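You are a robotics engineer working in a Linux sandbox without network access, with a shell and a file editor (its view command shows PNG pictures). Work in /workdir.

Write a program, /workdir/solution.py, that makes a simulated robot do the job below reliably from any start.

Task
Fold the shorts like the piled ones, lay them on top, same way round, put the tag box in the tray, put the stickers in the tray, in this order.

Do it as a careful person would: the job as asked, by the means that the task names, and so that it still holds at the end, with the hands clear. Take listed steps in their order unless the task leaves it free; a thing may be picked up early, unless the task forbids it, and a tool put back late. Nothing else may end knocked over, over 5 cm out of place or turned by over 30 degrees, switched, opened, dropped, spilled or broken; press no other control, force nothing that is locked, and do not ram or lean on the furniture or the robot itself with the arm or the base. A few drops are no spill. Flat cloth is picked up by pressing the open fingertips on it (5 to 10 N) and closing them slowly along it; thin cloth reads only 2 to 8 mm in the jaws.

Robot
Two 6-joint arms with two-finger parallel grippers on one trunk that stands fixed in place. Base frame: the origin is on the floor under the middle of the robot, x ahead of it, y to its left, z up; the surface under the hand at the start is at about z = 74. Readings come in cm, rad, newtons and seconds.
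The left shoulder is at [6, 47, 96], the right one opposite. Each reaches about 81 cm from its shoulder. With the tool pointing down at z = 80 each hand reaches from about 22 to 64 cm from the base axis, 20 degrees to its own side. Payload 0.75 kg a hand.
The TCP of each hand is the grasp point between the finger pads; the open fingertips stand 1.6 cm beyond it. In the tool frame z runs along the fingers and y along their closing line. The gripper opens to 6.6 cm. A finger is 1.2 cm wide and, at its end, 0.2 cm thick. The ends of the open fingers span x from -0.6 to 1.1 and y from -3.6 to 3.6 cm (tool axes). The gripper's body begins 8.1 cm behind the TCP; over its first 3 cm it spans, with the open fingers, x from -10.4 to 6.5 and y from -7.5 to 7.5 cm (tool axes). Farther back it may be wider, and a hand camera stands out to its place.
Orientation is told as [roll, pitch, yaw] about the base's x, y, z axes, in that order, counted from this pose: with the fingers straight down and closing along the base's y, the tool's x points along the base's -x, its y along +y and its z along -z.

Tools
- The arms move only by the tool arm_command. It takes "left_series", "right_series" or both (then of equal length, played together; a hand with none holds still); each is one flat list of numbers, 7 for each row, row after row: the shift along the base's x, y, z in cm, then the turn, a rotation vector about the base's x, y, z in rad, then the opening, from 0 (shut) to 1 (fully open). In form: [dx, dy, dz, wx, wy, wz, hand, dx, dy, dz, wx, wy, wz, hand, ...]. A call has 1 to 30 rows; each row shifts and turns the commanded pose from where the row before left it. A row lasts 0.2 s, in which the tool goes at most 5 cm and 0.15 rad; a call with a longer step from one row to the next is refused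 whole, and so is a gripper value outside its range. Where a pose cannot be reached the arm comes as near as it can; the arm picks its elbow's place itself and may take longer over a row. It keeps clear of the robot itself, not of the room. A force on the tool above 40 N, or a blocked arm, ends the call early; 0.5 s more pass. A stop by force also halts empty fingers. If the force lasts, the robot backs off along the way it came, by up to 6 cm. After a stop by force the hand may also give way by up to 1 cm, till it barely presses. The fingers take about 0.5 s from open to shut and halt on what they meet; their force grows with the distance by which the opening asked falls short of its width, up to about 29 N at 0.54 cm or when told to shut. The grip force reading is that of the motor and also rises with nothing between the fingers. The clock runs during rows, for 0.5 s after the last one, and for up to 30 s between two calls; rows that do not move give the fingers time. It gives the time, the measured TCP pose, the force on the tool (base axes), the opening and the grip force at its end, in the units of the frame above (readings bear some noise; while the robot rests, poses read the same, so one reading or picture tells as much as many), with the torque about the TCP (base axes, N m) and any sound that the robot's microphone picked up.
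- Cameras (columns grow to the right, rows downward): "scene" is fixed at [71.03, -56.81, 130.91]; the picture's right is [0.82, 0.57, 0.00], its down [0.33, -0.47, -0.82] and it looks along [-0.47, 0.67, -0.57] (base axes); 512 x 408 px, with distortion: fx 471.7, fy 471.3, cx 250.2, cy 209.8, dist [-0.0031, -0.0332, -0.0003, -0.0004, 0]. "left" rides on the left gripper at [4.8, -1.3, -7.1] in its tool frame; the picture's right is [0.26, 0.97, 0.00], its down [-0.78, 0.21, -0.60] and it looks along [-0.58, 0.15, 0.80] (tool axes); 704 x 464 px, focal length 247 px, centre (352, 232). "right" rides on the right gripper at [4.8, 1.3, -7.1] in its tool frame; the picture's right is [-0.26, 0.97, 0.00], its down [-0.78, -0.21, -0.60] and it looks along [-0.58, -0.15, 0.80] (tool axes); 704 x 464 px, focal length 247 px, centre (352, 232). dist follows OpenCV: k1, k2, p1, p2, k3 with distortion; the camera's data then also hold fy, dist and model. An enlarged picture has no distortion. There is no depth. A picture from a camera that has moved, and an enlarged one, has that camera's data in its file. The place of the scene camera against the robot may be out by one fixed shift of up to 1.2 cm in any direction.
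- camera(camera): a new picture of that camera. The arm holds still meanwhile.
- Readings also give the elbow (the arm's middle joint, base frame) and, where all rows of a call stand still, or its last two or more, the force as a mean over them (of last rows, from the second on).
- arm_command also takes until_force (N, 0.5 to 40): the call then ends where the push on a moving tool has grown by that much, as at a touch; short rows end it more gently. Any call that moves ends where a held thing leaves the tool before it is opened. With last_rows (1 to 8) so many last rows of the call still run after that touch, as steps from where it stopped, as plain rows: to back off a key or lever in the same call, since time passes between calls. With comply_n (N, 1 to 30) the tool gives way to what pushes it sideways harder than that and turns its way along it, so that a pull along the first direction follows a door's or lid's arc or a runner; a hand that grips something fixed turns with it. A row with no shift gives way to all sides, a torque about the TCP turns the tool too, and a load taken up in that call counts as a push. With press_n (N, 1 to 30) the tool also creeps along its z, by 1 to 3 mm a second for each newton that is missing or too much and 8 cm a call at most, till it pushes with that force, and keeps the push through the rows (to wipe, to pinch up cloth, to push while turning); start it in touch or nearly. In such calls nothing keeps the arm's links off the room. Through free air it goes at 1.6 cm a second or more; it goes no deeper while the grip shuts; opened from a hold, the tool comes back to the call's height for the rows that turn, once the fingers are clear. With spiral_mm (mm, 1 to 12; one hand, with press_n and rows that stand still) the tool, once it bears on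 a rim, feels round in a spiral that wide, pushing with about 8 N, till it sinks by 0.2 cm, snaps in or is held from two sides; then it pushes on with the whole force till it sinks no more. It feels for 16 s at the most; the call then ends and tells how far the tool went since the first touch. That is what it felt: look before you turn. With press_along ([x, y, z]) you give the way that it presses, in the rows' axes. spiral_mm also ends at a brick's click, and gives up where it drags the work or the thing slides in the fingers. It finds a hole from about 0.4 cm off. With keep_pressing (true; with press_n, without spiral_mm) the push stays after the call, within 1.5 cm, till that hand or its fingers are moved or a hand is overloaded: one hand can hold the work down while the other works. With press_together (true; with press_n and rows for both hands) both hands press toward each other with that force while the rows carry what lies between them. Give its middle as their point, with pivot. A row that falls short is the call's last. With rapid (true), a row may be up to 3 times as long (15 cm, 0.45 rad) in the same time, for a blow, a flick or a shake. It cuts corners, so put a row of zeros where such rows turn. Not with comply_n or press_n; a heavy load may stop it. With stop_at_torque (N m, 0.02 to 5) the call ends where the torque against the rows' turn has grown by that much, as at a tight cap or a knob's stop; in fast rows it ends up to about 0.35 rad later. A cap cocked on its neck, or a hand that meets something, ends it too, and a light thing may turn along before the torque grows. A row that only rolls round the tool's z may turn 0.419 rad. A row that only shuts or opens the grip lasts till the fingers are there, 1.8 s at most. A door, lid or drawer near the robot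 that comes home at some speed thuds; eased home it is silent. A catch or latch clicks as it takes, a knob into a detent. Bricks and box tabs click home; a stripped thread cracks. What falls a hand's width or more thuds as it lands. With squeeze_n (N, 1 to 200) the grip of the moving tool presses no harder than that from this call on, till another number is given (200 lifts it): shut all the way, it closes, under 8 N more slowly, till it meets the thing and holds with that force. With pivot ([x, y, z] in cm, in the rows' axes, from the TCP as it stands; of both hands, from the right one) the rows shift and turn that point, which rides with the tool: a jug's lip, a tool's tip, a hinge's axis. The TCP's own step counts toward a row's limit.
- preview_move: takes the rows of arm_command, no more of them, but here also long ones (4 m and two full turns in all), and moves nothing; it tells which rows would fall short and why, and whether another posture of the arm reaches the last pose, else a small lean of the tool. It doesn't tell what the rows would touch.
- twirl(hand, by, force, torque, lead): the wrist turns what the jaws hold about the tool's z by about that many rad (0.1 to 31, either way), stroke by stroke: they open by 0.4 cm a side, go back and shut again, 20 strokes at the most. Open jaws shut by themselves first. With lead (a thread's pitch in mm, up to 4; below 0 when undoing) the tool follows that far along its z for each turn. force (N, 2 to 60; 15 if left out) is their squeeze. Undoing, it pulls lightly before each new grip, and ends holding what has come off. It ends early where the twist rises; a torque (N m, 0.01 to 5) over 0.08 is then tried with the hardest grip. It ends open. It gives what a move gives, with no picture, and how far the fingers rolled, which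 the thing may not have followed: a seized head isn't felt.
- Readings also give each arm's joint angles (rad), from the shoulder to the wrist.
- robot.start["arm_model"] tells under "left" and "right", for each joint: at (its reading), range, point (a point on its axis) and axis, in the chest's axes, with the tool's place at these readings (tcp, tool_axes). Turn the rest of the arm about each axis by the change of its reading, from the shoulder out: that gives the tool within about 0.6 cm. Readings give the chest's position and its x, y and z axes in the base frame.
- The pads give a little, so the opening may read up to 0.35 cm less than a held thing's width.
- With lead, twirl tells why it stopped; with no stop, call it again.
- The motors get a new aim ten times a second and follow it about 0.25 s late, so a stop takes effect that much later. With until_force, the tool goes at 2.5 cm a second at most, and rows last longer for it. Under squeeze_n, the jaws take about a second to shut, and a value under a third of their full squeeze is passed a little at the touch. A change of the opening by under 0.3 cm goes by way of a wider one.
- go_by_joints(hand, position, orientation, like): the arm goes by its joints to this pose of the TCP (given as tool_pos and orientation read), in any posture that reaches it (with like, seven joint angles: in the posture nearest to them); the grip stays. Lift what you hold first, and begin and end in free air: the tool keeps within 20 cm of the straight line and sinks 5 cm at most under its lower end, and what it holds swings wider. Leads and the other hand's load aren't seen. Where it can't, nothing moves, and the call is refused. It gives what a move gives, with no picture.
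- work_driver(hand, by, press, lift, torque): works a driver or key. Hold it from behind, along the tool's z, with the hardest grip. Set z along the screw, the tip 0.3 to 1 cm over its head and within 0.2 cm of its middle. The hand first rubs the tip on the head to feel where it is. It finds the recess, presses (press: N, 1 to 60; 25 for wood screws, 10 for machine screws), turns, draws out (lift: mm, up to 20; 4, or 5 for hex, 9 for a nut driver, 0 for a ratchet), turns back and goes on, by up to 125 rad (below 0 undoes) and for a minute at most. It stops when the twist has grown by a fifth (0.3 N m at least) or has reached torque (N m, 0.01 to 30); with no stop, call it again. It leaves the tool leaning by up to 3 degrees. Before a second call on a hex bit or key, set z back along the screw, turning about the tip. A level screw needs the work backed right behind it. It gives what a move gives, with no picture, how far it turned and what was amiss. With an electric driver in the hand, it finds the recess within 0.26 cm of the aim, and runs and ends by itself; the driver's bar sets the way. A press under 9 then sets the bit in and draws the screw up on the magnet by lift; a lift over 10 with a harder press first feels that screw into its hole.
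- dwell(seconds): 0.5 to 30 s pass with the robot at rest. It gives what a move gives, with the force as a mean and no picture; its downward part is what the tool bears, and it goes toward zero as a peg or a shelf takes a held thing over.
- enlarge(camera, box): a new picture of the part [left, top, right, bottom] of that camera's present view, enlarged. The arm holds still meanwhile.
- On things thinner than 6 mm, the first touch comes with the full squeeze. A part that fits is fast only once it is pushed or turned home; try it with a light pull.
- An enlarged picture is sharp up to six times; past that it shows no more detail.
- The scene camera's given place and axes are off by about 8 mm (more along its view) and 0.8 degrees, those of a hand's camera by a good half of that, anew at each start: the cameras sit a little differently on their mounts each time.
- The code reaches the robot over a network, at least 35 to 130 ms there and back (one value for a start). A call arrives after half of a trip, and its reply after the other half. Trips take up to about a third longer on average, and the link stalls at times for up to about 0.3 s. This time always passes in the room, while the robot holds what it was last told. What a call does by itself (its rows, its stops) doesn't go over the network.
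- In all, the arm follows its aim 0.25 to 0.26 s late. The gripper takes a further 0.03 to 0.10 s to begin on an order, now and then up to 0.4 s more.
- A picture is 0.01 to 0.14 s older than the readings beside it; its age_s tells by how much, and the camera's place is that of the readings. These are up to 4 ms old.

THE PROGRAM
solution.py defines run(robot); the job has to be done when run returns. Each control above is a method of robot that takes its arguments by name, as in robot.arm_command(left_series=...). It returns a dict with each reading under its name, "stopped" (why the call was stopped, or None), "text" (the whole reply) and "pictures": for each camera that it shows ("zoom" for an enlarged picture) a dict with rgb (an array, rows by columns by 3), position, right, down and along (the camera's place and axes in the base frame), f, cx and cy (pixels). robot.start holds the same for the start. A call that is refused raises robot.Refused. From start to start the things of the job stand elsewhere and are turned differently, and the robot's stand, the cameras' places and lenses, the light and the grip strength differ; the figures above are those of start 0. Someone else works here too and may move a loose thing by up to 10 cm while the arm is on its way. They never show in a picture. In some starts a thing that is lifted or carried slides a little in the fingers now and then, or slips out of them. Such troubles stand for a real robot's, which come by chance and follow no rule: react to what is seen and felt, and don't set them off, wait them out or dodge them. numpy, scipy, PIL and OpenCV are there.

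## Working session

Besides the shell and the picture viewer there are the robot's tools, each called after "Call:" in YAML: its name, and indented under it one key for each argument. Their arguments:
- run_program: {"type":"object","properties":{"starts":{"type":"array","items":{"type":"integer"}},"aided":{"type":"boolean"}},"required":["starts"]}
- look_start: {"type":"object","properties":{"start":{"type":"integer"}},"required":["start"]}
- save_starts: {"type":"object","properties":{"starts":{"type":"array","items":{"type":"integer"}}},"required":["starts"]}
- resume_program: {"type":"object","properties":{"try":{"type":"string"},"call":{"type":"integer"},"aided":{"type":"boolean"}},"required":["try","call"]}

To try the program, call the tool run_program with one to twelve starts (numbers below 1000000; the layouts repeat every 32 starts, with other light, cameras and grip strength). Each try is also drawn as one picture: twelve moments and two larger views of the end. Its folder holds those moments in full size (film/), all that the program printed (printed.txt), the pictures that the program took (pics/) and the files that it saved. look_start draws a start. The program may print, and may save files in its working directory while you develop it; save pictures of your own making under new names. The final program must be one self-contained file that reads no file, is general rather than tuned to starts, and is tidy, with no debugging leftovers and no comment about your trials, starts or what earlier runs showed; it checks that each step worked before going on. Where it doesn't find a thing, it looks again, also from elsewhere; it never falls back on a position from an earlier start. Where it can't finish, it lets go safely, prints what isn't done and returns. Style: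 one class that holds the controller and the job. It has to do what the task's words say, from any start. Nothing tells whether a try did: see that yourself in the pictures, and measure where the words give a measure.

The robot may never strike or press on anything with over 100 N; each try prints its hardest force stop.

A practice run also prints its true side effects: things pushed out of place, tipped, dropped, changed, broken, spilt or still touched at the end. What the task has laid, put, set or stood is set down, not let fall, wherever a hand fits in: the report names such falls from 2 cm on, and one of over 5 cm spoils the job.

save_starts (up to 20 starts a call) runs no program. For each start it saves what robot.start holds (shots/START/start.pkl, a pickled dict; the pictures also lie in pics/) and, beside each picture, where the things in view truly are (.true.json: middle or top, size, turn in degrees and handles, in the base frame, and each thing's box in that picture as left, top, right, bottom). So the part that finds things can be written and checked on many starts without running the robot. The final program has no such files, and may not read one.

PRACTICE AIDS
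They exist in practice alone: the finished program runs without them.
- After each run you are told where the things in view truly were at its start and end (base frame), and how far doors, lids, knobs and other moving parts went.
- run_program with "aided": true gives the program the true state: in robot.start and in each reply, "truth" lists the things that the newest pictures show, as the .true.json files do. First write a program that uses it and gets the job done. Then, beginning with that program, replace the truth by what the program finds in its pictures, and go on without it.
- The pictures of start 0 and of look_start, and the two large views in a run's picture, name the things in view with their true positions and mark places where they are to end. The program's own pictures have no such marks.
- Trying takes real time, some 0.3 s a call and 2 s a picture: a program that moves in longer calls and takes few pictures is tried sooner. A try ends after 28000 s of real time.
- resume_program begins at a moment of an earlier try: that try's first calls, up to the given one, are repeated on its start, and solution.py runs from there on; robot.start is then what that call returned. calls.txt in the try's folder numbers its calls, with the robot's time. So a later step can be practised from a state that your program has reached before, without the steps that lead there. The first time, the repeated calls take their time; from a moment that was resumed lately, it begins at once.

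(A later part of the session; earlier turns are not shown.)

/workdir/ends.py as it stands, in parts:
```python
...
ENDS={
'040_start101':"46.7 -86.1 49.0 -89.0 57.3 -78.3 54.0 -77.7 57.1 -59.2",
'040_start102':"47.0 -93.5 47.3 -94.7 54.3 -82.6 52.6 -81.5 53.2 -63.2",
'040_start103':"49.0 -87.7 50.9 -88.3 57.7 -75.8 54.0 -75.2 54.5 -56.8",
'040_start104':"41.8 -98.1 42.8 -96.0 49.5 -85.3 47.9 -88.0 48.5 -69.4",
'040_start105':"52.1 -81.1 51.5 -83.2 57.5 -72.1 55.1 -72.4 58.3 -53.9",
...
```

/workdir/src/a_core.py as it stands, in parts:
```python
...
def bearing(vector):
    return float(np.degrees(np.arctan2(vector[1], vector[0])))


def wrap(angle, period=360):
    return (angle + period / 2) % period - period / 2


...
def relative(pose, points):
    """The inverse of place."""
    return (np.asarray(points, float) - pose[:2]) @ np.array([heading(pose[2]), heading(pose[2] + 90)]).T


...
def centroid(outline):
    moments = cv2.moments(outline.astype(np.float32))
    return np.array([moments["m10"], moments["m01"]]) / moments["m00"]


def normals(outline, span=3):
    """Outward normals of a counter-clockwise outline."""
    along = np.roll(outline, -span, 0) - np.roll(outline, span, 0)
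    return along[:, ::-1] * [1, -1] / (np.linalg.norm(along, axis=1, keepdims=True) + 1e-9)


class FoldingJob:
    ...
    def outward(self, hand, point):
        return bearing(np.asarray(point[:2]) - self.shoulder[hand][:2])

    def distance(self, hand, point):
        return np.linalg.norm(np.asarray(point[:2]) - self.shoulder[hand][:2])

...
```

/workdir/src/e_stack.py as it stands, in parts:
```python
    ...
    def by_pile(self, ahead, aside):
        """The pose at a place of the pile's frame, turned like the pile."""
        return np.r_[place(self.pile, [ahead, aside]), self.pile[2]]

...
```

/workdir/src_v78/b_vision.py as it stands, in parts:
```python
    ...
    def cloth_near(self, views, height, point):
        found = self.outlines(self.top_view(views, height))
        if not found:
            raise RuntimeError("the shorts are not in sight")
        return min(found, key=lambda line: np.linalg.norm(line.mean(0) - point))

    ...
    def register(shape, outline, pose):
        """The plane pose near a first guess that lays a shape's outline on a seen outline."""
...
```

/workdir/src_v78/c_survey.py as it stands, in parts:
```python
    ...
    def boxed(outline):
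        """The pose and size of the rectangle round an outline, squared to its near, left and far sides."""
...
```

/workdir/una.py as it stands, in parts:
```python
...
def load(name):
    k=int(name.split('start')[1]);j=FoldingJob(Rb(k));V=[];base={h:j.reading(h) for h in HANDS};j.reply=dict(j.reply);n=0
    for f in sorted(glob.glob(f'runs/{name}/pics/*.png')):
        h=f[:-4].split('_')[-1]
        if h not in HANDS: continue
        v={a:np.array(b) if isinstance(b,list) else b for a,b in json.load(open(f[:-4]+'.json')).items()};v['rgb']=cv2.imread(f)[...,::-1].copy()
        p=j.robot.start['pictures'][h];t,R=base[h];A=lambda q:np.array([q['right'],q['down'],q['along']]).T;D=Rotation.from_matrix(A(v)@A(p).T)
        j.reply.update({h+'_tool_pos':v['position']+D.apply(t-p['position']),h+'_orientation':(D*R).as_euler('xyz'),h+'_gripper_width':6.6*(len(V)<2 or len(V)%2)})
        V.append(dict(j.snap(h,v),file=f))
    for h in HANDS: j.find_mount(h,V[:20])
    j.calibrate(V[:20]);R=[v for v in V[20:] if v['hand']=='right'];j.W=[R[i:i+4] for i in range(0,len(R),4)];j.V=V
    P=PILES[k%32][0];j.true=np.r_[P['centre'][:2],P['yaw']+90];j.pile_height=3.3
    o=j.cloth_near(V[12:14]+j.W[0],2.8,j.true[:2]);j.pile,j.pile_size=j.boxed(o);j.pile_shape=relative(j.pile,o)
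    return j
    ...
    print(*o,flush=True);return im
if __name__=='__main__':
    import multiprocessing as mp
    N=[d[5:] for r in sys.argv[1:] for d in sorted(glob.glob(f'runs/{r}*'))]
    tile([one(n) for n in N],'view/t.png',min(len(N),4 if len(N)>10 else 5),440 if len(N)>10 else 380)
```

```bash
cd /workdir && sed -n 520,960p solution.py
```

```text
                       for view in self.look(hand, corner + [ahead, aside], height, yaw)]
                for hand, places in stations.items()}
        self.park("left")
        for hand in HANDS:
            self.find_mount(hand, views + seen[hand])
        self.calibrate(views + seen["right"] + seen["left"])
        self.measure_shorts(self.cloth_near(views[2:] + seen["right"], 0.5, found[0].mean(0)))
        self.measure_pile(seen["right"][-2:])

    def measure_shorts(self, outline):
        """Their frame starts between the hems and runs along the middle seam to the waist."""
        hull = cv2.convexHull(outline.astype(np.float32))
        depth = np.array([cv2.pointPolygonTest(hull, tuple(point), True) for point in outline])
        outline, depth = np.roll(outline, -depth.argmax(), 0), np.roll(depth, -depth.argmax())
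        pose = np.r_[outline[0], bearing(outline[0] - outline[depth > 0.3 * depth[0]].mean(0))]
        pose = (pose + self.register((relative(pose, outline) * [1, -1])[::-1], outline, pose)[0]) / 2
        pose[:2] = place(pose, [np.percentile(relative(pose, outline)[:, 0], 8), 0])
        self.lie, self.shape = pose, relative(pose, outline)
        self.first_lie = pose.copy()
        self.length = np.percentile(self.shape[:, 0], 94)
        self.hem_width = np.ptp(self.shape[:, 1]) / 2
        self.waist_width = np.ptp(self.shape[self.shape[:, 0] > self.length - 2, 1]) / 2
        side = self.shape[:np.argmax((self.shape[:, 1] > 0) & (self.shape[:, 0] > self.length - 3))]
        self.half_shape = np.vstack([side, np.linspace(side[-1], side[0], 100)[1:-1]])

    def measure_pile(self, overview):
        """Its outline by sight, its height by a light touch."""
        middle = place(self.lie, self.shape.mean(0))
        found = [line for line in self.outlines(self.top_view(overview, 2))
                 if np.linalg.norm(line.mean(0) - middle) > 25]
        centre = found[0].mean(0) if found else middle + [0, -1.5 * self.hem_width]
        views = overview + self.watch(centre)
        centre = self.cloth_near(views, 2, centre).mean(0)
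        if np.linalg.norm(centre - middle) < 25:
            raise RuntimeError("the pile was not found")
        self.touch_down({"right": self.spot("right", centre, 5, self.outward("right", centre))}, 1, 3)
        self.pile_height = self.pose("right")[0][2] - self.table
        self.let_go(["right"], 1)
        outline = self.cloth_near(views, self.pile_height - 0.5, centre)
        self.pile, self.pile_size = self.boxed(outline)
        self.pile_shape = relative(self.pile, outline)

    @staticmethod
    def boxed(outline):
        """The pose and size of the rectangle round an outline, squared to its near, left and far sides."""
        yaw = wrap(cv2.minAreaRect(outline.astype(np.float32))[2], 90)
        facing = wrap(np.degrees(np.arctan2(*normals(outline, 6).T[::-1])) - yaw)
        square = (np.abs(wrap(facing, 90)) < 15) & (np.abs(facing + 90) > 45)
        yaw += wrap(facing[square], 90).sum() / (square.sum() + 1)
        own = relative(np.array([0, 0, yaw]), outline)
        return np.r_[place(np.array([0, 0, yaw]), (own.min(0) + own.max(0)) / 2), yaw], np.ptp(own, axis=0)

    # ------------------------------------------------------------------ folding

    def observe(self, point, height):
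        """Look at a point of the shorts' frame for their outline, where it lies free on the table."""
        centre = place(self.lie, point)
        outline = self.cloth_near(self.watch(centre), height, centre)
        free = (np.abs(relative(self.pile, outline)) > self.pile_size / 2 + 2.5).any(1)
        if self.lie[0] < self.first_lie[0] - 1:
            free &= outline[:, 0] > self.first_lie[0] + 2
        if free.sum() < 100:
            raise RuntimeError("the shorts are not in sight")
        return outline[free]

    def shove(self, way, turn, force):
        """Take the pressing right hand, and the cloth under it, a given way over the table.

        On a long way the soft arm stretches under its own push, so the hand aims that much nearer.
        """
        wanted = self.pose("right")[0][:2] + way
        for _ in range(3):
            lacking = wanted - self.pose("right")[0][:2]
            if np.linalg.norm(lacking) < 0.3:
                return
            stretch = 0.16 * max(force - 4, 0) if np.linalg.norm(lacking) > 15 else 0
            tip = self.goal["right"][0] + np.r_[lacking - stretch * heading(self.outward("right", wanted)), 0]
            self.move("right", (tip, turn), step=1.5, press_n=force, press_along=[0, 0, -1])

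    def slide(self, target, point, height, force=4, lead=0.0):
        """Press on a point of the shorts' frame and draw them whole to a pose, turning `lead` beyond it."""
        ends = [np.r_[place(frame, point), self.table + height] for frame in (self.lie, target)]
        outward = self.outward("right", max(ends, key=lambda tip: self.distance("right", tip)))
        yaws = outward + np.array([-0.5, 0.5]) * wrap(target[2] + lead - self.lie[2])
        lean = max(self.level_pose("right", tip, yaw)[1] for tip, yaw in zip(ends, yaws))
        self.touch_down({"right": (ends[0], attitude(yaws[0], lean))}, 1, force)
        self.shove((ends[1] - ends[0])[:2], attitude(yaws[1], lean), force)
        self.let_go(["right"], 1, back=0)
        self.lie = target

    def turn_over(self, corner, yaw, end, crease, arc):
        """Pinch a corner, carry it over a crease of that direction and lay it down; False if it slipped."""
        start = np.r_[corner, self.table + 0.5]
        yaw, lean = self.level_pose("right", start, yaw)
        self.pinch({"right": (start, attitude(yaw, lean))}, 0.65, 6)
        start, turn = self.goal["right"]
        end, end_turn = self.spot("right", end, 2, 2 * crease - yaw)
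        swing = (end_turn * turn.inv()).as_rotvec()
        way = [(start + (end - start) * (1 - np.cos(angle)) / 2 + np.array(arc) * np.sin(angle),
                Rotation.from_rotvec(swing * angle / np.pi) * turn) for angle in np.linspace(0, np.pi, 21)[1:]]
        self.move("right", *way, step=3)
        self.settle("right")
        return self.gripping("right")

    def stroke(self, way, rise=0.0):
        """Half open the right hand and lay the pinched cloth flat with the trailing finger."""
        self.hold(["right"], 2, opening=0.5)
        tip, turn = self.goal["right"]
        self.move("right", (tip + np.r_[way, rise], turn), step=1)

    def bring_waist_near(self, corner):
        """Slide the flat shorts toward the robot till the right hand reaches that corner."""
        target = self.lie.copy()
        while self.distance("right", place(target, corner)) > 70.5:
            target[0] -= 0.5
        if target[0] < self.lie[0] - 0.6:
            self.slide(target, [0.56 * self.length, 0], 0.4)
        self.lie = self.register(self.shape, self.observe([0.6 * self.length, 0], 0.5), self.lie)[0]

    def find_right_half(self):
        """Follow the shorts by their lower half; gives the outline in their frame."""
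        outline = self.observe([0.55 * self.length, -5], 0.5)
        own = relative(self.lie, outline)
        lower = (own[:, 1] < -8) & ((own[:, 0] < self.length - 8) | (own[:, 1] > 5 - self.waist_width))
        self.lie = self.register(self.shape, outline[lower], self.lie)[0]
        return relative(self.lie, outline)

    def fold_waist(self):
        """Lay the left end of the waistband on the right one."""
        corner = [self.length - 2.5, self.waist_width - 1.2]
        for _ in range(3):
            self.bring_waist_near(corner)
            end = place(self.lie, [self.length - 0.5, 1.9 - self.waist_width])
            self.turn_over(place(self.lie, corner), self.lie[2] + 25, end, self.lie[2], (-2, 0, 14))
            self.let_go(["right"])
            own = self.find_right_half()
            self.loose_corner = farthest(own, [0, 1])
            if own[own[:, 0] > self.length - 4, 1].max() < 5:
                return
        raise RuntimeError("the waistband did not stay folded")

    def make_room_for_leg(self):
        """Draw the hem back onto the table and away from the pile, keeping the loose corner in reach."""
        for lacking in np.linspace(0, 1, 9):
            target = np.r_[max(self.first_lie[0] + 2 - 4 * lacking, NEAREST), self.first_lie[1] + 5 - 2.5 * lacking, 0]
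            if self.distance("right", place(target, self.loose_corner)) < 72:
                break
        self.slide(target, [0.6 * self.length, -7], 1)
        self.loose_corner = farthest(self.find_right_half(), [0, 1])

    def find_half(self):
        """Follow the shorts once folded lengthwise; gives how far their outline sticks out."""
        outline = self.observe(centroid(self.half_shape), 1.2)
        self.lie, misses = self.register(self.half_shape, outline, self.lie)
        return misses.max()

    def fold_leg(self):
        """Lay the left leg on the right one."""
        self.make_room_for_leg()
        end_edge = bearing([self.length, self.hem_width - self.waist_width])
        for _ in range(3):
            edge = bearing([self.length, -self.waist_width] - self.loose_corner)
            corner = place(self.lie, place(np.r_[self.loose_corner, edge], [0.8, -1.2]))
            if self.turn_over(corner, 15, place(self.lie, [1.2, -self.hem_width - 1.2]),
                              self.lie[2] + (edge + end_edge) / 2, (0, 0, 14)):
                self.stroke(2.8 * heading(self.lie[2] - 120))
            self.let_go(["right"], 0.5)
            if self.find_half() < 4:
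                return
            self.loose_corner = farthest(self.find_right_half(), [0, 1])
            if self.loose_corner[1] < 8:
                break
        raise RuntimeError("the legs do not lie on each other")

    def tuck_points(self):
        """Where the hands take the cross fold, which leaves the top as long as the pile."""
        line = self.length - self.pile_size[0] + 0.35 - 0.05 * np.clip(self.lie[1], -10, 5)
        edge = self.half_shape[np.abs(self.half_shape[:, 0] - line) < 1, 1].min()
        return [line, -5], [line, edge + 5]

    def bring_between_hands(self):
        """Slide the half-folded shorts to where both hands reach the cross fold."""
        target = np.r_[self.first_lie[0] + 2, min(self.first_lie[1] + self.hem_width - 2, 5), 0]
        while self.distance("left", place(target, self.tuck_points()[0])) > 69:
            target[0] -= 0.5
        for _ in range(3):
            self.slide(target, centroid(self.half_shape) + [1.2, 0], 1)
            self.find_half()
            if max(map(self.distance, HANDS, place(self.lie, self.tuck_points()))) < 71.5:
                return
        raise RuntimeError("the shorts did not come within reach of both hands")

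    def carry_fold(self, spots, *way):
        """Take both hands from their spots through steps (ahead, up); False if one lost the cloth."""
        shifts = [np.r_[ahead * heading(self.lie[2]), up] for ahead, up in way]
        self.play({hand: [(tip + shift, self.leaned(hand, tip + shift, turn), 0) for shift in shifts]
                   for hand, (tip, turn) in spots.items()})
        return self.gripping(*HANDS)

    def tuck_legs(self):
        """Lift the shorts by the cross fold till the legs hang, then lay the top down over them."""
        for _ in range(3):
            self.bring_between_hands()
            spots = {hand: self.spot(hand, place(self.lie, point), 1, self.lie[2] + yaw, 20)
                     for hand, point, yaw in zip(HANDS, self.tuck_points(), (-90, 90))}
            self.pinch(spots, 1, 8)
            end = max(self.first_lie[0], NEAREST) + 1 - spots["left"][0][0]
            top = end + 29
            while top > end + 22 and self.distance("left", spots["left"][0] + [top, 0, 0]) > 74:
                top -= 0.5
            way = np.vstack([np.linspace((0, 0), (top, 25), 18)[1:], np.linspace((top, 25), (top - 3, 18.5), 5)[1:],
                             np.linspace((top - 3, 18.5), (end, 1.5), 19)[1:]])
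            if self.carry_fold(spots, *way[:4]):
                break
            self.carry_fold(spots, *way[2::-1])
            self.let_go(HANDS, 0.7)
            self.park("left")
            self.find_half()
        else:
            raise RuntimeError("the cross fold slipped from the fingers")
        if not self.carry_fold(spots, *way[4:]):
            self.carry_fold(spots, way[-1])
        self.let_go(HANDS, 0.7)
        self.park("left")
        middle = (spots["left"][0] + spots["right"][0])[:2] / 2
        self.lie = np.r_[middle + (end + self.pile_size[0] / 2) * heading(self.lie[2]), self.lie[2]]
        self.measure_packet()

    def measure_packet(self):
        """The folded shorts' frame is the one in which the pile's outline fits theirs."""
        outline = self.observe([0, 0], 1.5)
        self.lie = self.register(self.pile_shape, outline, self.boxed(outline)[0])[0]
        self.packet_shape = relative(self.lie, outline)
        if np.abs(np.ptp(self.packet_shape, axis=0) - self.pile_size).max() > 6:
            raise RuntimeError("the shorts did not fold to the size of the piled ones")

    def balance_point(self):
        """The point of the packet at which a pull does not turn it."""
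        return centroid(self.packet_shape) + [-0.5, 0.6]

    def shift_packet(self, target):
        """Slide the packet to a pose, pressing as near to its middle as the hand reaches."""
        middle = self.balance_point()
        reach = 71.5 - np.clip(0.2 * (abs(target[2] - self.lie[2]) - 4), 0, 2)
        lever = max(0, *(self.distance("right", place(pose, middle)) - reach for pose in (self.lie, target)))
        lag = 0.08 * lever ** 2 * np.clip(relative(self.lie, target[:2])[1] / 30, -1, 1)
        point = middle - lever * heading(self.outward("right", target) - target[2])
        self.slide(target, point, 1.2, min(6 + lever, 12), lag)
        self.lie = self.register(self.packet_shape, self.observe([0, 0], 1.5), target)[0]

    def spread_points(self):
        """A place on the waistband beyond the legs, and one on the legs beside the top."""
        return place(self.lie, [self.packet_shape.max(0) - [4.4, 3.2],
                                farthest(self.packet_shape, [0.5, -1]) + [-3.5, 3.5]])

    def spread_packet(self, by):
        """Hold the waistband down and slide the legs away from it, so that the cross fold turns."""
        points = self.spread_points()
        for hand, point in zip(HANDS, points):
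            self.touch_down({hand: self.spot(hand, point, 1, self.outward(hand, point))}, 0.3, 4)
        self.shove(by * heading(bearing(points[1] - points[0])), self.goal["right"][1], 4)
        self.let_go(HANDS, 0.3, back=0)
        self.park("left")
        self.measure_packet()

    def square_packet(self):
        """Draw legs that lie turned inward out again, till the packet is as wide as half the shorts."""
        near_left = [max(self.first_lie[0], NEAREST - 2) - 1.5, min(self.first_lie[1] + self.hem_width - 0.5, 5)]
        for _ in range(3):
            lacking = self.hem_width - np.ptp(self.packet_shape[:, 1])
            if lacking < 0.3:
                return
            if all(map(self.can_press, HANDS, self.spread_points())):
                self.spread_packet(min(lacking + 0.7, 3))
            else:
                self.shift_packet(np.r_[near_left + self.pile_size * [0.5, -0.5], 0])

    # ------------------------------------------------------------------ stacking

    def find_pile(self):
        """Look whether the pile still lies where it did."""
        outline = self.cloth_near(self.watch(self.pile[:2]), self.pile_height - 0.5, self.pile[:2])
        apart = (np.abs(relative(self.lie, outline)) > self.pile_size / 2 + 4).any(1)
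        pose, misses = self.register(self.pile_shape, outline[apart], self.pile)
        if np.median(np.abs(misses)) > 1:
            raise RuntimeError("the pile was not found again")
        self.pile = pose

    def by_pile(self, ahead, aside):
        """The pose at a place of the pile's frame, turned like the pile."""
        return np.r_[place(self.pile, [ahead, aside]), self.pile[2]]

    def at_stretch(self):
        """Whether the pile's far edge lies so far out that the fingers lean low over it."""
        return self.distance("right", self.by_pile(self.pile_size[0] / 2, 0)) > 60.5

    def lane(self, least_gap):
        """How far behind the pile's middle the packet leaves room for a finger, as far as there is space."""
        gap = 3.4 if self.at_stretch() else 3
        touching = self.pile_size[0] / 2 - self.packet_shape[:, 0].min()
        space = FARTHEST - place(self.by_pile(touching, 0), self.packet_shape)[:, 0].max()
        return touching + np.clip(space, least_gap, gap)

    def far_edge(self):
        """How far ahead of the pile's middle the left camera sees the cloth on the pile end; NaN if it doesn't."""
        rows, columns = np.nonzero(self.top_view([self.snap("left")], self.pile_height))
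        ahead, aside = relative(self.pile, np.c_[MAP_X[columns], MAP_Y[rows]]).T
        strips = [ahead[(np.abs(aside - middle) < 1) & (ahead < self.pile_size[0])] for middle in range(-14, 15, 2)]
        ends = sorted(strip.max() for strip in strips if len(strip))
        return np.mean(ends[-7:-1]) if len(ends) > 6 else np.nan

    def post_lookout(self):
        """Post the left hand in line with the pile's far edge, to watch the packet come over it."""
        for aside in range(70, 120, 2):
            post = self.by_pile(self.pile_size[0] / 2, aside)[:2]
            if self.distance("left", post) < 66:
                break
        self.travel("left", np.r_[post, self.table + 36], attitude(self.pile[2] - 115, 17), opening=1)
        self.hold(["left"], 3)
        self.pile_edge = self.far_edge()

    def bring_behind_pile(self):
        """Slide the packet round the pile and line it up with the pile's far edge."""
        self.shift_packet(self.by_pile(self.lane(2.2) - 0.4, self.pile_size[1] + 3))
        self.measure_packet()
        self.find_pile()
        self.post_lookout()
        ahead = self.lane(2.8)
        if ahead > self.lane(1.6) + 0.3:
            self.shift_packet(self.by_pile(self.lane(1.6), 0))
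        for allowed in (7, 9, 12):
            self.shift_packet(self.by_pile(ahead, 0))
            off, turned = relative(self.pile, self.lie[:2]) - [ahead, 0], abs(self.lie[2] - self.pile[2])
            if (np.abs(off) < [allowed / 5, 3]).all() and turned < allowed:
                return
            if turned > 25:
                break
        raise RuntimeError("the folded shorts could not be lined up with the pile")

    def fold_point(self, seat, inside):
        """The place by the cross fold from which a pull toward the seat runs through the balance point."""
        middle = self.balance_point()
        fold = self.packet_shape[np.abs(self.packet_shape[:, 1] - middle[1]) < 2, 0].min()
        point = np.array([fold + inside, middle[1]])
        for _ in range(3):
            way = point - relative(seat, place(self.lie, point))
            point[1] = middle[1] + (point[0] - middle[0]) * way[1] / way[0]
        on_pile = relative(self.pile, place(self.lie, point))[0] < self.pile_size[0] / 2
        return np.r_[place(self.lie, point), self.table + 1.2 + on_pile * self.pile_height]

    def grip_fold(self, seat):
        """Pinch the cross fold; gives the hand's turn from square to it and its lean.

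        Slanting fingers take the fold nearer its limp end.
        """
        inside, opening, bank = (1.45, 0.8, 10) if self.at_stretch() else (1.6, 0.9, 0)
        point, along = self.fold_point(seat, inside), self.lie[2] - 90
        askew = self.level_pose("right", point, along, bank=bank)[0] - along
        point[:2] += np.interp(askew, [0, 18, 30], [0, 1.1, 0.7]) * heading(along)
        yaw, lean = self.level_pose("right", point, along, bank=bank)
        self.pinch({"right": (point, attitude(yaw, lean, bank))}, opening, 8)
        return yaw - along, lean

    def draw_packet(self, seat):
        """Lift the packet by its cross fold and draw it over the pile to its seat; False if it slipped.

        A fold that is pinched askew or thinly pays out some cloth, so the hand goes that much farther.
        It goes slowly, so as not to take the pile along.
        """
        askew, lean = self.grip_fold(seat)
        turn = attitude(seat[2] - 88.5 + askew - 0.08 * lean, lean)
        start = self.pose("right")[0][:2]
        slack = np.interp(askew, [10, 15], [0, 1.2]) + (0.7 if self.width("right") < 0.55 else 0)
        way = place(seat, relative(self.lie, start) - [slack, 0]) - start
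        high, low = self.table + self.pile_height + np.array([6.6, 1.8])
        for stretch, step in (([(0.03, high)], 1.2), ([(0.35, high), (0.6, low), (1, low)], 0.55)):
            self.move("right", *((np.r_[start + part * way, level], turn) for part, level in stretch), step=step)
            self.settle("right")
            if not self.gripping("right"):
                self.lie[:2] += self.pose("right")[0][:2] - start
                return False
        return True

    def draw_flush(self):
        """Draw on till the left camera sees the waistband end with the pile; a long packet may stand out more."""
        allowed = 0.15 + 0.3 * max(np.ptp(self.packet_shape[:, 0]) - self.pile_size[0], 0)
        drawn = 0.0
        for _ in range(3):
            beyond = self.far_edge() - self.pile_edge - allowed
            pull = LAST_PULL - drawn if np.isnan(beyond) else min(beyond, 2 * LAST_PULL - drawn)
            if pull < 0.3 or not self.gripping("right"):
                return
            tip, turn = self.goal["right"]
            self.move("right", (tip - np.r_[pull * heading(self.pile[2]), 0], turn), step=0.8)
            drawn += pull

    def lay_on_pile(self):
        """Draw the packet onto the pile, stroke its raised fold down and look whether it lies flush."""
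        seat = self.by_pile(LAST_PULL + (1.5 if self.at_stretch() else 1.15), 0.4)
        for _ in range(3):
            if self.draw_packet(seat):
                break
            self.let_go(["right"])
        else:
            raise RuntimeError("the folded shorts slipped from the fingers")
        self.draw_flush()
        self.stroke(3.5 * heading(seat[2] + 180), 0.3)
        self.let_go(["right"], 0.8)
        if self.overhang().max() > MOST_OVERHANG:
            raise RuntimeError("the shorts do not lie flush with the pile")

    def overhang(self):
        """How far cloth stands out beyond each of the pile's four sides."""
        own = relative(self.pile, self.cloth_near(self.watch(self.pile[:2]), self.pile_height + 1, self.pile[:2]))
        return np.array([own.max(0), -own.min(0)]) - self.pile_size / 2

    # ------------------------------------------------------------------ the tray

    @staticmethod
    def top_face(name, yaw, cell):
        """A picture of a thing's white top face: the box's rectangle or the roll's ring."""
        length, width, _ = SIZES[name]
        steps = np.arange(-round(4.5 / cell), round(4.5 / cell) + 1) * cell
        own = np.abs(relative(np.array([0, 0, yaw]), np.stack(np.meshgrid(steps, steps), -1)))
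        if name == "tag box":
            inside = ([length / 2, width / 2] - own).min(-1)
        else:
            radius = np.linalg.norm(own, axis=-1)
            inside = np.minimum(width / 2 - radius, radius - 0.235 * width)
        return np.clip(0.5 + inside / (2 * cell), 0, 1).astype(np.float32)

    @staticmethod
    def edge_field(picture):
        """The strength of a picture's edges and their direction, whichever side is the brighter."""
        slopes = np.gradient(picture)
        angle = 2 * np.arctan2(*slopes)
        return np.hypot(*slopes), np.array([np.cos(angle), np.sin(angle)])

    def spot_thing(self, view, name, around, reach, base=0.0):
        """The plane pose at which a thing's top face fits the view's edges best, and the fit (0 to 1)."""
        cell = CELL / 2
```

```bash
cd /workdir && sed -n 960,1130p solution.py; ls runs/088_start346 runs/088_start346/pics | head -100; cat runs/088_start346/calls.txt | cut -c1-200 | tail -130 | head -5
```

```text
        cell = CELL / 2
        steps = np.arange(-reach - 5, reach + 5, cell)
        cells = np.stack(np.broadcast_arrays(around[0] + steps[None], around[1] + steps[:, None],
                                             self.table + base + SIZES[name][2]), -1)
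        pixels = np.clip(self.project(view, cells), -9, 9999).astype(np.float32)
        white = cv2.remap(view["smooth"].min(2), pixels, None, cv2.INTER_LINEAR, borderMode=cv2.BORDER_REPLICATE)
        pale = (view["labels"] <= BARE) & (view["smooth"].min(2) > 0.3 * white.max())
        pale = cv2.remap(pale.astype(np.float32), pixels, None, cv2.INTER_NEAREST)
        ink = cv2.morphologyEx(white, cv2.MORPH_BLACKHAT, np.ones((13, 13), np.uint8))
        ink = np.clip(ink / 10 - 0.5, 0, 1) * cv2.erode(cv2.dilate(pale, np.ones((7, 7))), np.ones((15, 15)))
        strength, seen = self.edge_field(cv2.GaussianBlur(white, (0, 0), 1))
        seen *= strength / (strength + 1.5)
        within = np.linalg.norm(cells[..., :2] - around[:2], axis=-1) < reach
        best = (None, -1.0)
        for yaw in range(0, 180, 4 if name == "tag box" else 180):
            face = self.top_face(name, yaw, cell)
            strength, wanted = self.edge_field(face)
            fit = sum(cv2.filter2D(seen[i], -1, wanted[i] * strength / strength.sum()) for i in (0, 1))
            fit *= within * cv2.filter2D(pale, -1, face / face.sum())
            if name == "tag box":
                label = cv2.erode(face, np.ones((11, 11)))
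                fit *= np.minimum(cv2.filter2D(ink, -1, label / label.sum()) / 0.08, 1)
            if fit.max() > best[1]:
                best = np.r_[cells.reshape(-1, 3)[fit.argmax(), :2], yaw], fit.max()
        return best

    def find_tray(self):
        """Find the tray from afar, then measure its rim from two sides."""
        beside = place(self.first_lie, [12, self.hem_width + 12])
        for shift in ((0, 0), (0, 18), (15, 0), (0, -18)):
            views = self.look("left", beside + shift, 28)
            found = [line for line in self.outlines(self.top_view(views, TRAY_RIM, TRAY))
                     if self.boxed(line)[1].max() < 25]
            if found:
                centre = found[0].mean(0)
                views += self.look("left", centre + [3, 4], 20, -70)
                for line in self.outlines(self.top_view(views, TRAY_RIM, TRAY)):
                    if np.linalg.norm(line.mean(0) - centre) < 3:
                        self.tray, self.tray_size = self.boxed(line)
                        return
        raise RuntimeError("the tray was not found")

    def base_at(self, point):
        """The height of what a thing stands on at a place."""
        return TRAY_FLOOR if (np.abs(relative(self.tray, point[:2])) < self.tray_size / 2).all() else 0.0

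    def find_thing(self, name):
        best = (None, 0.0)
        for ahead, aside, height, yaw in ((-17, 4, 30, 0), (-10, 20, 24, -60), (-17, -6, 20, 0), (-17, 14, 20, 0),
                                          (0, 12, 26, 0), (-3, -8, 26, -30)):
            for view in self.look("left", self.tray[:2] + [ahead, aside], height, yaw):
                best = max(best, self.spot_thing(view, name, self.tray[:2] + [-8, 2], 30), key=lambda found: found[1])
            if best[1] > 0.7:
                break
        if best[1] < 0.5:
            raise RuntimeError(f"the {name} was not found")
        return best[0]

    def grip_yaw(self, name, pose, others):
        """Across the box; round the roll, where the fingers have the most room."""
        if name == "tag box":
            return wrap(pose[2] + 20, 180) - 20

        def room(yaw):
            fingers = place(np.r_[pose[:2], yaw], [[0, -4], [0, 4]])
            gaps = [np.linalg.norm(np.maximum(np.abs(relative(other, fingers)) - np.array(size[:2]) / 2, 0), axis=1)
                    for other, size in others]
            return min(np.min(gaps), 3) - abs(yaw) / 200

        return max(range(-90, 90, 10), key=room)

    def pick(self, name):
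        """Centre the open fingers over the thing by sight, then grip it; False if that failed."""
        pose = self.find_thing(name)
        _, width, height = SIZES[name]
        base = self.base_at(pose)
        yaw = self.grip_yaw(name, pose, [(self.tray, self.tray_size)])
        self.travel("left", np.r_[pose[:2], self.table + 8], attitude(yaw), opening=1)
        for _ in range(3):
            seen, fit = self.spot_thing(self.snap("left"), name, pose, 4, base)
            if fit < 0.45:
                return False
            moved, pose = np.linalg.norm(seen[:2] - pose[:2]), seen
            if name == "tag box":
                yaw += wrap(pose[2] - yaw, 180)
            if moved < 1:
                break
            self.move("left", (np.r_[pose[:2], self.table + 8], attitude(yaw)))
        grip = np.r_[pose[:2], self.table + base + 0.9]
        for tilt in (0, 5, 10, 15):
            turn = attitude(0, -tilt) * attitude(yaw)
            if self.possible("left", grip - 0.3 * UP, turn):
                break
        for tip in (grip + (height + 0.2) * UP, grip):
            self.move("left", (tip, turn), step=1.2)
            self.settle("left")
        self.hold(["left"], 7, opening=0, squeeze_n=20)
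        return self.holds(name)

    def holds(self, name):
        return abs(self.width("left") - SIZES[name][1]) < 0.6

    def set_in_tray(self, name):
        """Carry the held thing just over the rim and stand it on the tray's floor; False if it slipped."""
        aside, yaw = (-2.7, 0) if name == "tag box" else (3.7, -90)
        start, turn = self.goal["left"]
        end, end_turn = place(self.tray, [0, aside]), attitude(self.tray[2] + yaw)
        level = self.table + TRAY_RIM + 2.7
        for tip, attitude_there in ((np.r_[start[:2], level], turn), (np.r_[end, level], end_turn),
                                    (np.r_[end, self.table + 2.4], end_turn)):
            arrived = self.move("left", (tip, attitude_there), step=2)
            if not (arrived and self.holds(name)):
                return False
            self.settle("left")
        self.press(["left"], 2)
        return self.holds(name)

    def put_in_tray(self, name):
        for _ in range(4):
            self.find_tray()
            done = self.pick(name) and self.set_in_tray(name)
            spot = self.pose("left")[0]
            self.let_go(["left"], min(1, (SIZES[name][1] + 1.1) / FULL_WIDTH))
            if done:
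                pose, fit = self.spot_thing(self.snap("left"), name, spot, 3, TRAY_FLOOR)
                if fit > 0.5 and self.base_at(pose):
                    return
        raise RuntimeError(f"the {name} could not be put in the tray")

    # ------------------------------------------------------------------ the job

    def fold(self):
        self.survey()
        self.fold_waist()
        self.fold_leg()
        self.tuck_legs()
        self.square_packet()

    def stack(self):
        self.bring_behind_pile()
        self.lay_on_pile()
        self.park("right")

    def withdraw(self):
        """Set down whatever is still held and take both hands away."""
        holding = [hand for hand in HANDS if self.gripping(hand)]
        if holding:
            self.press(holding, 3)
            self.let_go(holding, 1)
        for hand in HANDS:
            self.park(hand)

    def run(self):
        steps = [("fold the shorts", self.fold), ("lay them on the pile", self.stack),
                 ("put the tag box in the tray", lambda: self.put_in_tray("tag box")),
                 ("put the stickers in the tray", lambda: self.put_in_tray("stickers"))]
        try:
            while steps:
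                steps[0][1]()
                steps.pop(0)
        except (RuntimeError, self.robot.Refused) as trouble:
            print(f"Stopped: {trouble}. Not done: {', '.join(name for name, _ in steps)}.")
        self.withdraw()


def run(robot):
    FoldingJob(robot).run()
runs/088_start346:
calls.txt
film
film.png
pics
printed.txt
solution.py

runs/088_start346/pics:
000_left.json
000_left.png
000_right.json
000_right.png
000_scene.json
000_scene.png
003_right.json
003_right.png
006_right.json
006_right.png
008_right.json
008_right.png
010_right.json
010_right.png
012_right.json
012_right.png
015_right.json
015_right.png
017_right.json
017_right.png
019_right.json
019_right.png
022_right.json
022_right.png
024_right.json
024_right.png
027_right.json
027_right.png
029_right.json
029_right.png
031_left.json
031_left.png
034_left.json
034_left.png
036_left.json
036_left.png
038_left.json
038_left.png
041_left.json
041_left.png
043_left.json
043_left.png
047_right.json
047_right.png
049_right.json
049_right.png
051_right.json
051_right.png
054_right.json
054_right.png
066_right.json
066_right.png
068_right.json
068_right.png
070_right.json
070_right.png
073_right.json
073_right.png
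089_right.json
089_right.png
091_right.json
091_right.png
094_right.json
094_right.png
096_right.json
096_right.png
109_right.json
109_right.png
112_right.json
112_right.png
114_right.json
114_right.png
116_right.json
116_right.png
139_right.json
139_right.png
141_right.json
141_right.png
143_right.json
143_right.png
145_right.json
145_right.png
157_right.json
157_right.png
159_right.json
159_right.png
162_right.json
162_right.png
164_right.json
164_right.png
182_right.json
188 291.0 s camera
189 293.4 s arm_command
190 293.5 s camera
191 296.2 s arm_command
192 296.3 s camera
```

View /workdir/view/t.png

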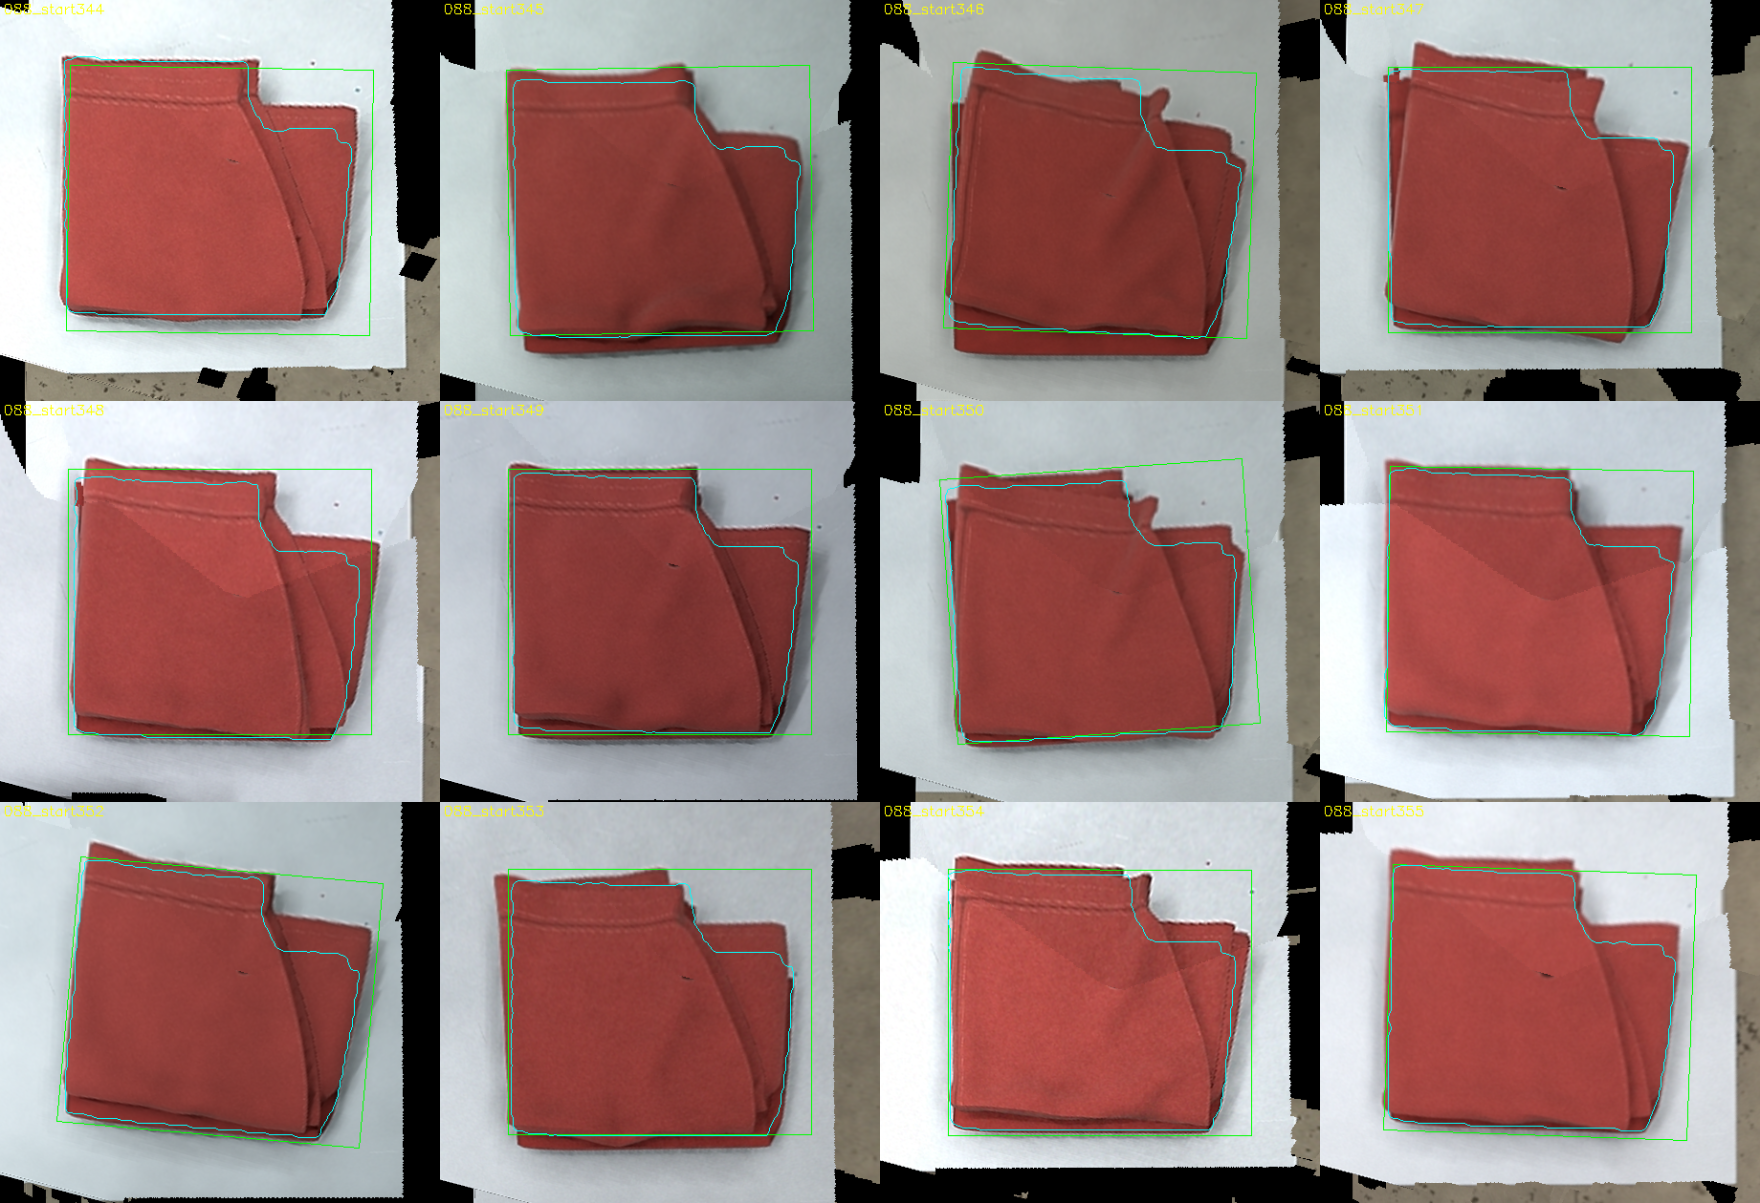

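```bash
cd /workdir && nproc && cat > turn.py <<'EOF'
from una import *
import multiprocessing as mp
def one2(name):
    cv2.setNumThreads(1)
    j=load(name);W=j.W
    E=np.array(ENDS[name].split(),float).reshape(-1,2);c=relative(j.true,E)
    # packet before the draw
    guess=j.by_pile(31,0)
    o=j.cloth_near(W[-2],1.5,guess[:2])
    free=(np.abs(relative(j.pile,o))>j.pile_size/2+2.5).any(1);o=o[free]
    # the packet's own shape where it lay free beside the pile
    shape=None
    for k in range(len(W)-3,max(len(W)-8,0),-1):
        g=j.by_pile(30,j.pile_size[1]+3)
        try: q=j.cloth_near(W[k],1.5,g[:2])
        except RuntimeError: continue
        eye=np.mean([v['position'][:2] for v in W[k]],0)
        if np.linalg.norm(q.mean(0)-g[:2])<8 and relative(j.pile,eye)[1]>12:
            lie=j.register(j.pile_shape,q,j.boxed(q)[0])[0];shape=relative(lie,q);n=len(W)-k-3;break
    if shape is None: shape=j.pile_shape;n=-1
    lie=j.register(shape,o,guess)[0]
    pre=np.r_[relative(j.pile,lie[:2]),lie[2]-j.pile[2]]
    def edge(s,side):
        f=wrap(np.degrees(np.arctan2(*normals(s,6).T[::-1]))-side)
        m=np.abs(f)<15
        p=relative(np.array([0,0,side]),s);m&=p[:,0]>p[:,0].max()-3.5
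        return -np.degrees(np.arctan(np.polyfit(p[m,1],p[m,0],1)[0]))
    e=[edge(shape,s)-edge(j.pile_shape,s) for s in (0,90,180)]
    return dict(name=name,neck=c[4],hem=c[:2].mean(0),waist=c[2:4].mean(0),pre=pre,n=n,e=np.array(e),dist=j.distance('right',j.by_pile(j.pile_size[0]/2,0)),
        pileerr=np.r_[relative(j.true,j.pile[:2]),wrap(j.pile[2]-j.true[2])],out=j.outward('right',j.by_pile(17,0))-j.pile[2],size=np.ptp(shape,axis=0),cen=centroid(shape))
if __name__=='__main__':
    N=[d[5:] for r in sys.argv[1:] for d in sorted(glob.glob(f'runs/{r}*'))]
    with mp.get_context('spawn').Pool(min(os.cpu_count(),6)) as p: R=p.map(one2,N)
    pickle.dump(R,open('turn.pkl','wb'))
    for r in sorted(R,key=lambda r:r['dist']):
        print(r['name'][-3:],'d %.0f out %.0f n%d'%(r['dist'],r['out'],r['n']),'pre',r['pre'],'edges',r['e'],'pileerr',r['pileerr'],'neck',r['neck'],'hem',r['hem'],'ang %.1f %.1f'%(bearing(r['neck']-r['hem']),bearing(r['neck']-r['waist'])))
EOF
time OMP_NUM_THREADS=1 OPENBLAS_NUM_THREADS=1 timeout 400 python3 turn.py 086 087 088
```

```text
2
348 d 48 out -21 n1 pre [30.  -0.1  1.1] edges [ 4.2 -0.1 -2.3] pileerr [-0.8  0.5 -1.5] neck [15.1 14.2] hem [  6.5 -15.1] ang 73.6 84.7
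331 d 53 out -27 n1 pre [30.1 -0.2  1.2] edges [ 1.1  1.1 -0.9] pileerr [-0.2  0.5 -1.1] neck [13.8 16.4] hem [  6.9 -13.7] ang 77.1 88.7
341 d 54 out -24 n1 pre [29.5  0.2  0.9] edges [ 0.2 -1.1 -3. ] pileerr [-0.3  0.9 -0.9] neck [15.  11.9] hem [  8.3 -14.7] ang 76.0 82.5
340 d 54 out -24 n1 pre [29.5 -0.   1.7] edges [ 0.8 -1.4 -1.9] pileerr [-0.5  0.4 -1.3] neck [14.9 15. ] hem [  7.4 -14.5] ang 75.5 84.0
355 d 55 out -23 n1 pre [30.2  0.   1.4] edges [ 2.3 -0.2 -0.8] pileerr [ 0.3  0.9 -0.3] neck [14.6 15.8] hem [  7.2 -13.8] ang 76.0 87.8
323 d 55 out -23 n1 pre [29.6  0.2  1.8] edges [ 2.4  0.9 -1.5] pileerr [ 0.2  0.8 -0.6] neck [14.2 15.6] hem [  7.1 -14.4] ang 76.7 86.8
322 d 55 out -19 n1 pre [30.   0.   1.2] edges [ 2.3  1.2 -1. ] pileerr [ 0.   1.1 -0.5] neck [13.9 15.1] hem [  7.1 -14.1] ang 77.0 89.5
327 d 55 out -28 n1 pre [29.6  0.2  1.4] edges [ 1.2  0.5 -1. ] pileerr [-0.8  0.7 -1.6] neck [14.3 15.5] hem [  6.9 -14.7] ang 76.2 88.1
328 d 55 out -40 n1 pre [29.8  0.2  1.8] edges [ 1.9  1.7 -1.3] pileerr [-0.1  0.4 -1.3] neck [14.2 14.8] hem [  6.8 -14.1] ang 75.8 89.7
354 d 55 out -19 n1 pre [29.9  0.1  1. ] edges [ 1.3  0.2 -2.5] pileerr [ 0.1  0.9 -0.5] neck [14.1 13.4] hem [  7.4 -15. ] ang 76.6 87.5
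333 d 55 out -33 n1 pre [29.8  0.2  1.3] edges [ 1.2  0.4 -0.6] pileerr [-1.2  0.4 -1.7] neck [14.1 14.9] hem [  6.8 -15.1] ang 76.4 85.4
338 d 56 out -30 n1 pre [30.1 -0.2  2.3] edges [ 4.  -0.2 -0.7] pileerr [-0.1  0.7 -0.4] neck [14.5 16.2] hem [  7.5 -13.5] ang 76.8 89.2
336 d 56 out -32 n1 pre [30.2  0.   1.9] edges [ 1.2  1.4 -0.9] pileerr [-0.4  0.5 -0.9] neck [14.3 13.9] hem [  5.8 -14.6] ang 73.2 86.1
329 d 56 out -17 n1 pre [30.2 -0.3  1.9] edges [ 2.4  0.1 -0.5] pileerr [-0.1  0.8 -0.5] neck [14.3 15.9] hem [  6.6 -13.7] ang 75.5 87.1
325 d 56 out -22 n1 pre [29.7 -0.   1.4] edges [-0.3 -1.9 -5. ] pileerr [-1.   0.7 -1.6] neck [14.2 16.1] hem [  7.1 -14.4] ang 76.9 86.9
352 d 57 out -21 n1 pre [30.1  0.1  2. ] edges [ 0.8 -1.1 -3.7] pileerr [ 0.1  0.7 -0.7] neck [14.5 14.8] hem [  8.3 -15.4] ang 78.4 86.2
320 d 57 out -21 n1 pre [30.3  0.2  1.8] edges [ 0.7 -0.7 -2.2] pileerr [ 0.1  0.6 -0.8] neck [14.1 14.8] hem [  6.2 -14.3] ang 74.8 84.7
326 d 57 out -32 n1 pre [29.8  0.1  1.2] edges [ 3.8  0.4 -0.3] pileerr [-1.3  0.5 -0.9] neck [14.3 15.5] hem [  7.  -15.3] ang 76.7 88.5
351 d 58 out -27 n1 pre [30.1 -0.2  2.7] edges [ 2.1  1.4 -1.5] pileerr [-0.2  1.2 -1.1] neck [13.8 15.5] hem [  7.3 -15.1] ang 77.9 87.5
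342 d 58 out -32 n1 pre [30.  -0.1  1.2] edges [ 0.2  0.5 -1.6] pileerr [-0.3  0.8 -0.8] neck [13.5 13.4] hem [  7.4 -14.3] ang 77.6 85.1
347 d 58 out -24 n1 pre [29.8  0.1  1.9] edges [ 0.1  0.9 -0.1] pileerr [ 0.2  1.  -0.4] neck [14.9 12.1] hem [  4.9 -15.5] ang 70.1 80.7
332 d 59 out -37 n1 pre [29.5 -0.2  1.8] edges [-0.3 -0.8 -1.9] pileerr [-0.6  1.  -0.8] neck [13.9 14.9] hem [  8.3 -13.8] ang 79.0 85.6
343 d 59 out -19 n1 pre [30.1  0.1  0.7] edges [-0.1  1.9 -0.1] pileerr [-0.1  0.5 -1. ] neck [14.2 13.2] hem [  6.3 -14. ] ang 73.8 86.3
324 d 60 out -20 n1 pre [30.  -0.2  2.5] edges [ 3.   3.2 -2.1] pileerr [ 0.3  0.9 -0.6] neck [13.  15.3] hem [  5.1 -13.9] ang 74.9 86.3
339 d 60 out -30 n1 pre [29.4 -0.2  1.4] edges [-1.  -1.8 -4.8] pileerr [-0.5  0.8 -1. ] neck [14.3 14.6] hem [  7.5 -14.8] ang 77.1 81.7
344 d 60 out -33 n1 pre [30.4 -0.   2. ] edges [ 0.7 -0.7 -0.9] pileerr [1.4 1.4 0.6] neck [13.2 15. ] hem [  7.3 -14.5] ang 78.6 87.9
330 d 61 out -37 n1 pre [30.4 -0.2  2. ] edges [ 2.6  1.3 -1.1] pileerr [ 0.3  0.9 -0.6] neck [14.3 15.4] hem [  5.8 -14.6] ang 74.1 88.2
349 d 62 out -26 n1 pre [30.3 -0.1  2.1] edges [ 3.4  0.9 -1.4] pileerr [-0.2  0.5 -1. ] neck [13.9 15.9] hem [  6.8 -14.9] ang 77.0 90.0
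350 d 63 out -39 n1 pre [29.9  0.1  2. ] edges [-0.4  0.6 -0.2] pileerr [-0.7  0.6 -1.3] neck [13.9 12.1] hem [  6.3 -14.5] ang 74.0 84.6
334 d 64 out -42 n0 pre [30.6  0.1  1.3] edges [ 2.6 -1.2  0.5] pileerr [ 0.9  0.5 -1. ] neck [12. 16.] hem [  6.6 -14.8] ang 79.9 88.8
335 d 64 out -34 n1 pre [30.7 -0.2  2. ] edges [ 1.7  0.6 -2.2] pileerr [-0.7  0.6 -1.3] neck [12.2 16.2] hem [  7.5 -13.2] ang 80.9 92.0
345 d 64 out -26 n1 pre [29.8 -0.2  2.1] edges [ 6.8  3.4 -1.1] pileerr [-0.8  0.4 -0.8] neck [14.1 16. ] hem [  5.8 -14.6] ang 74.8 91.1
337 d 65 out -34 n1 pre [30.1 -0.4  3.1] edges [ 1.9  0.8 -0.7] pileerr [-0.9  0.5 -0.9] neck [14.2 14. ] hem [  6.7 -14.7] ang 75.5 85.9
346 d 66 out -34 n1 pre [30.9  0.3  2.8] edges [ 0.4  1.6 -0.9] pileerr [-0.4  0.5 -1.7] neck [14.7 12. ] hem [  6.8 -13.9] ang 73.1 85.0
353 d 66 out -26 n1 pre [29.5  0.3  1.1] edges [ 2.4 -0.  -2.5] pileerr [-0.8  0.9 -0.8] neck [12.3 16.9] hem [  8.1 -13. ] ang 82.1 94.5
321 d 67 out -26 n2 pre [29.5 -0.5 -3.3] edges [ 4.9  2.5 -1.4] pileerr [-0.7  0.8 -0.8] neck [13.  17.9] hem [  7.1 -12.9] ang 79.2 94.1
real	1m19.652s
user	2m19.643s
sys	0m3.516s
```

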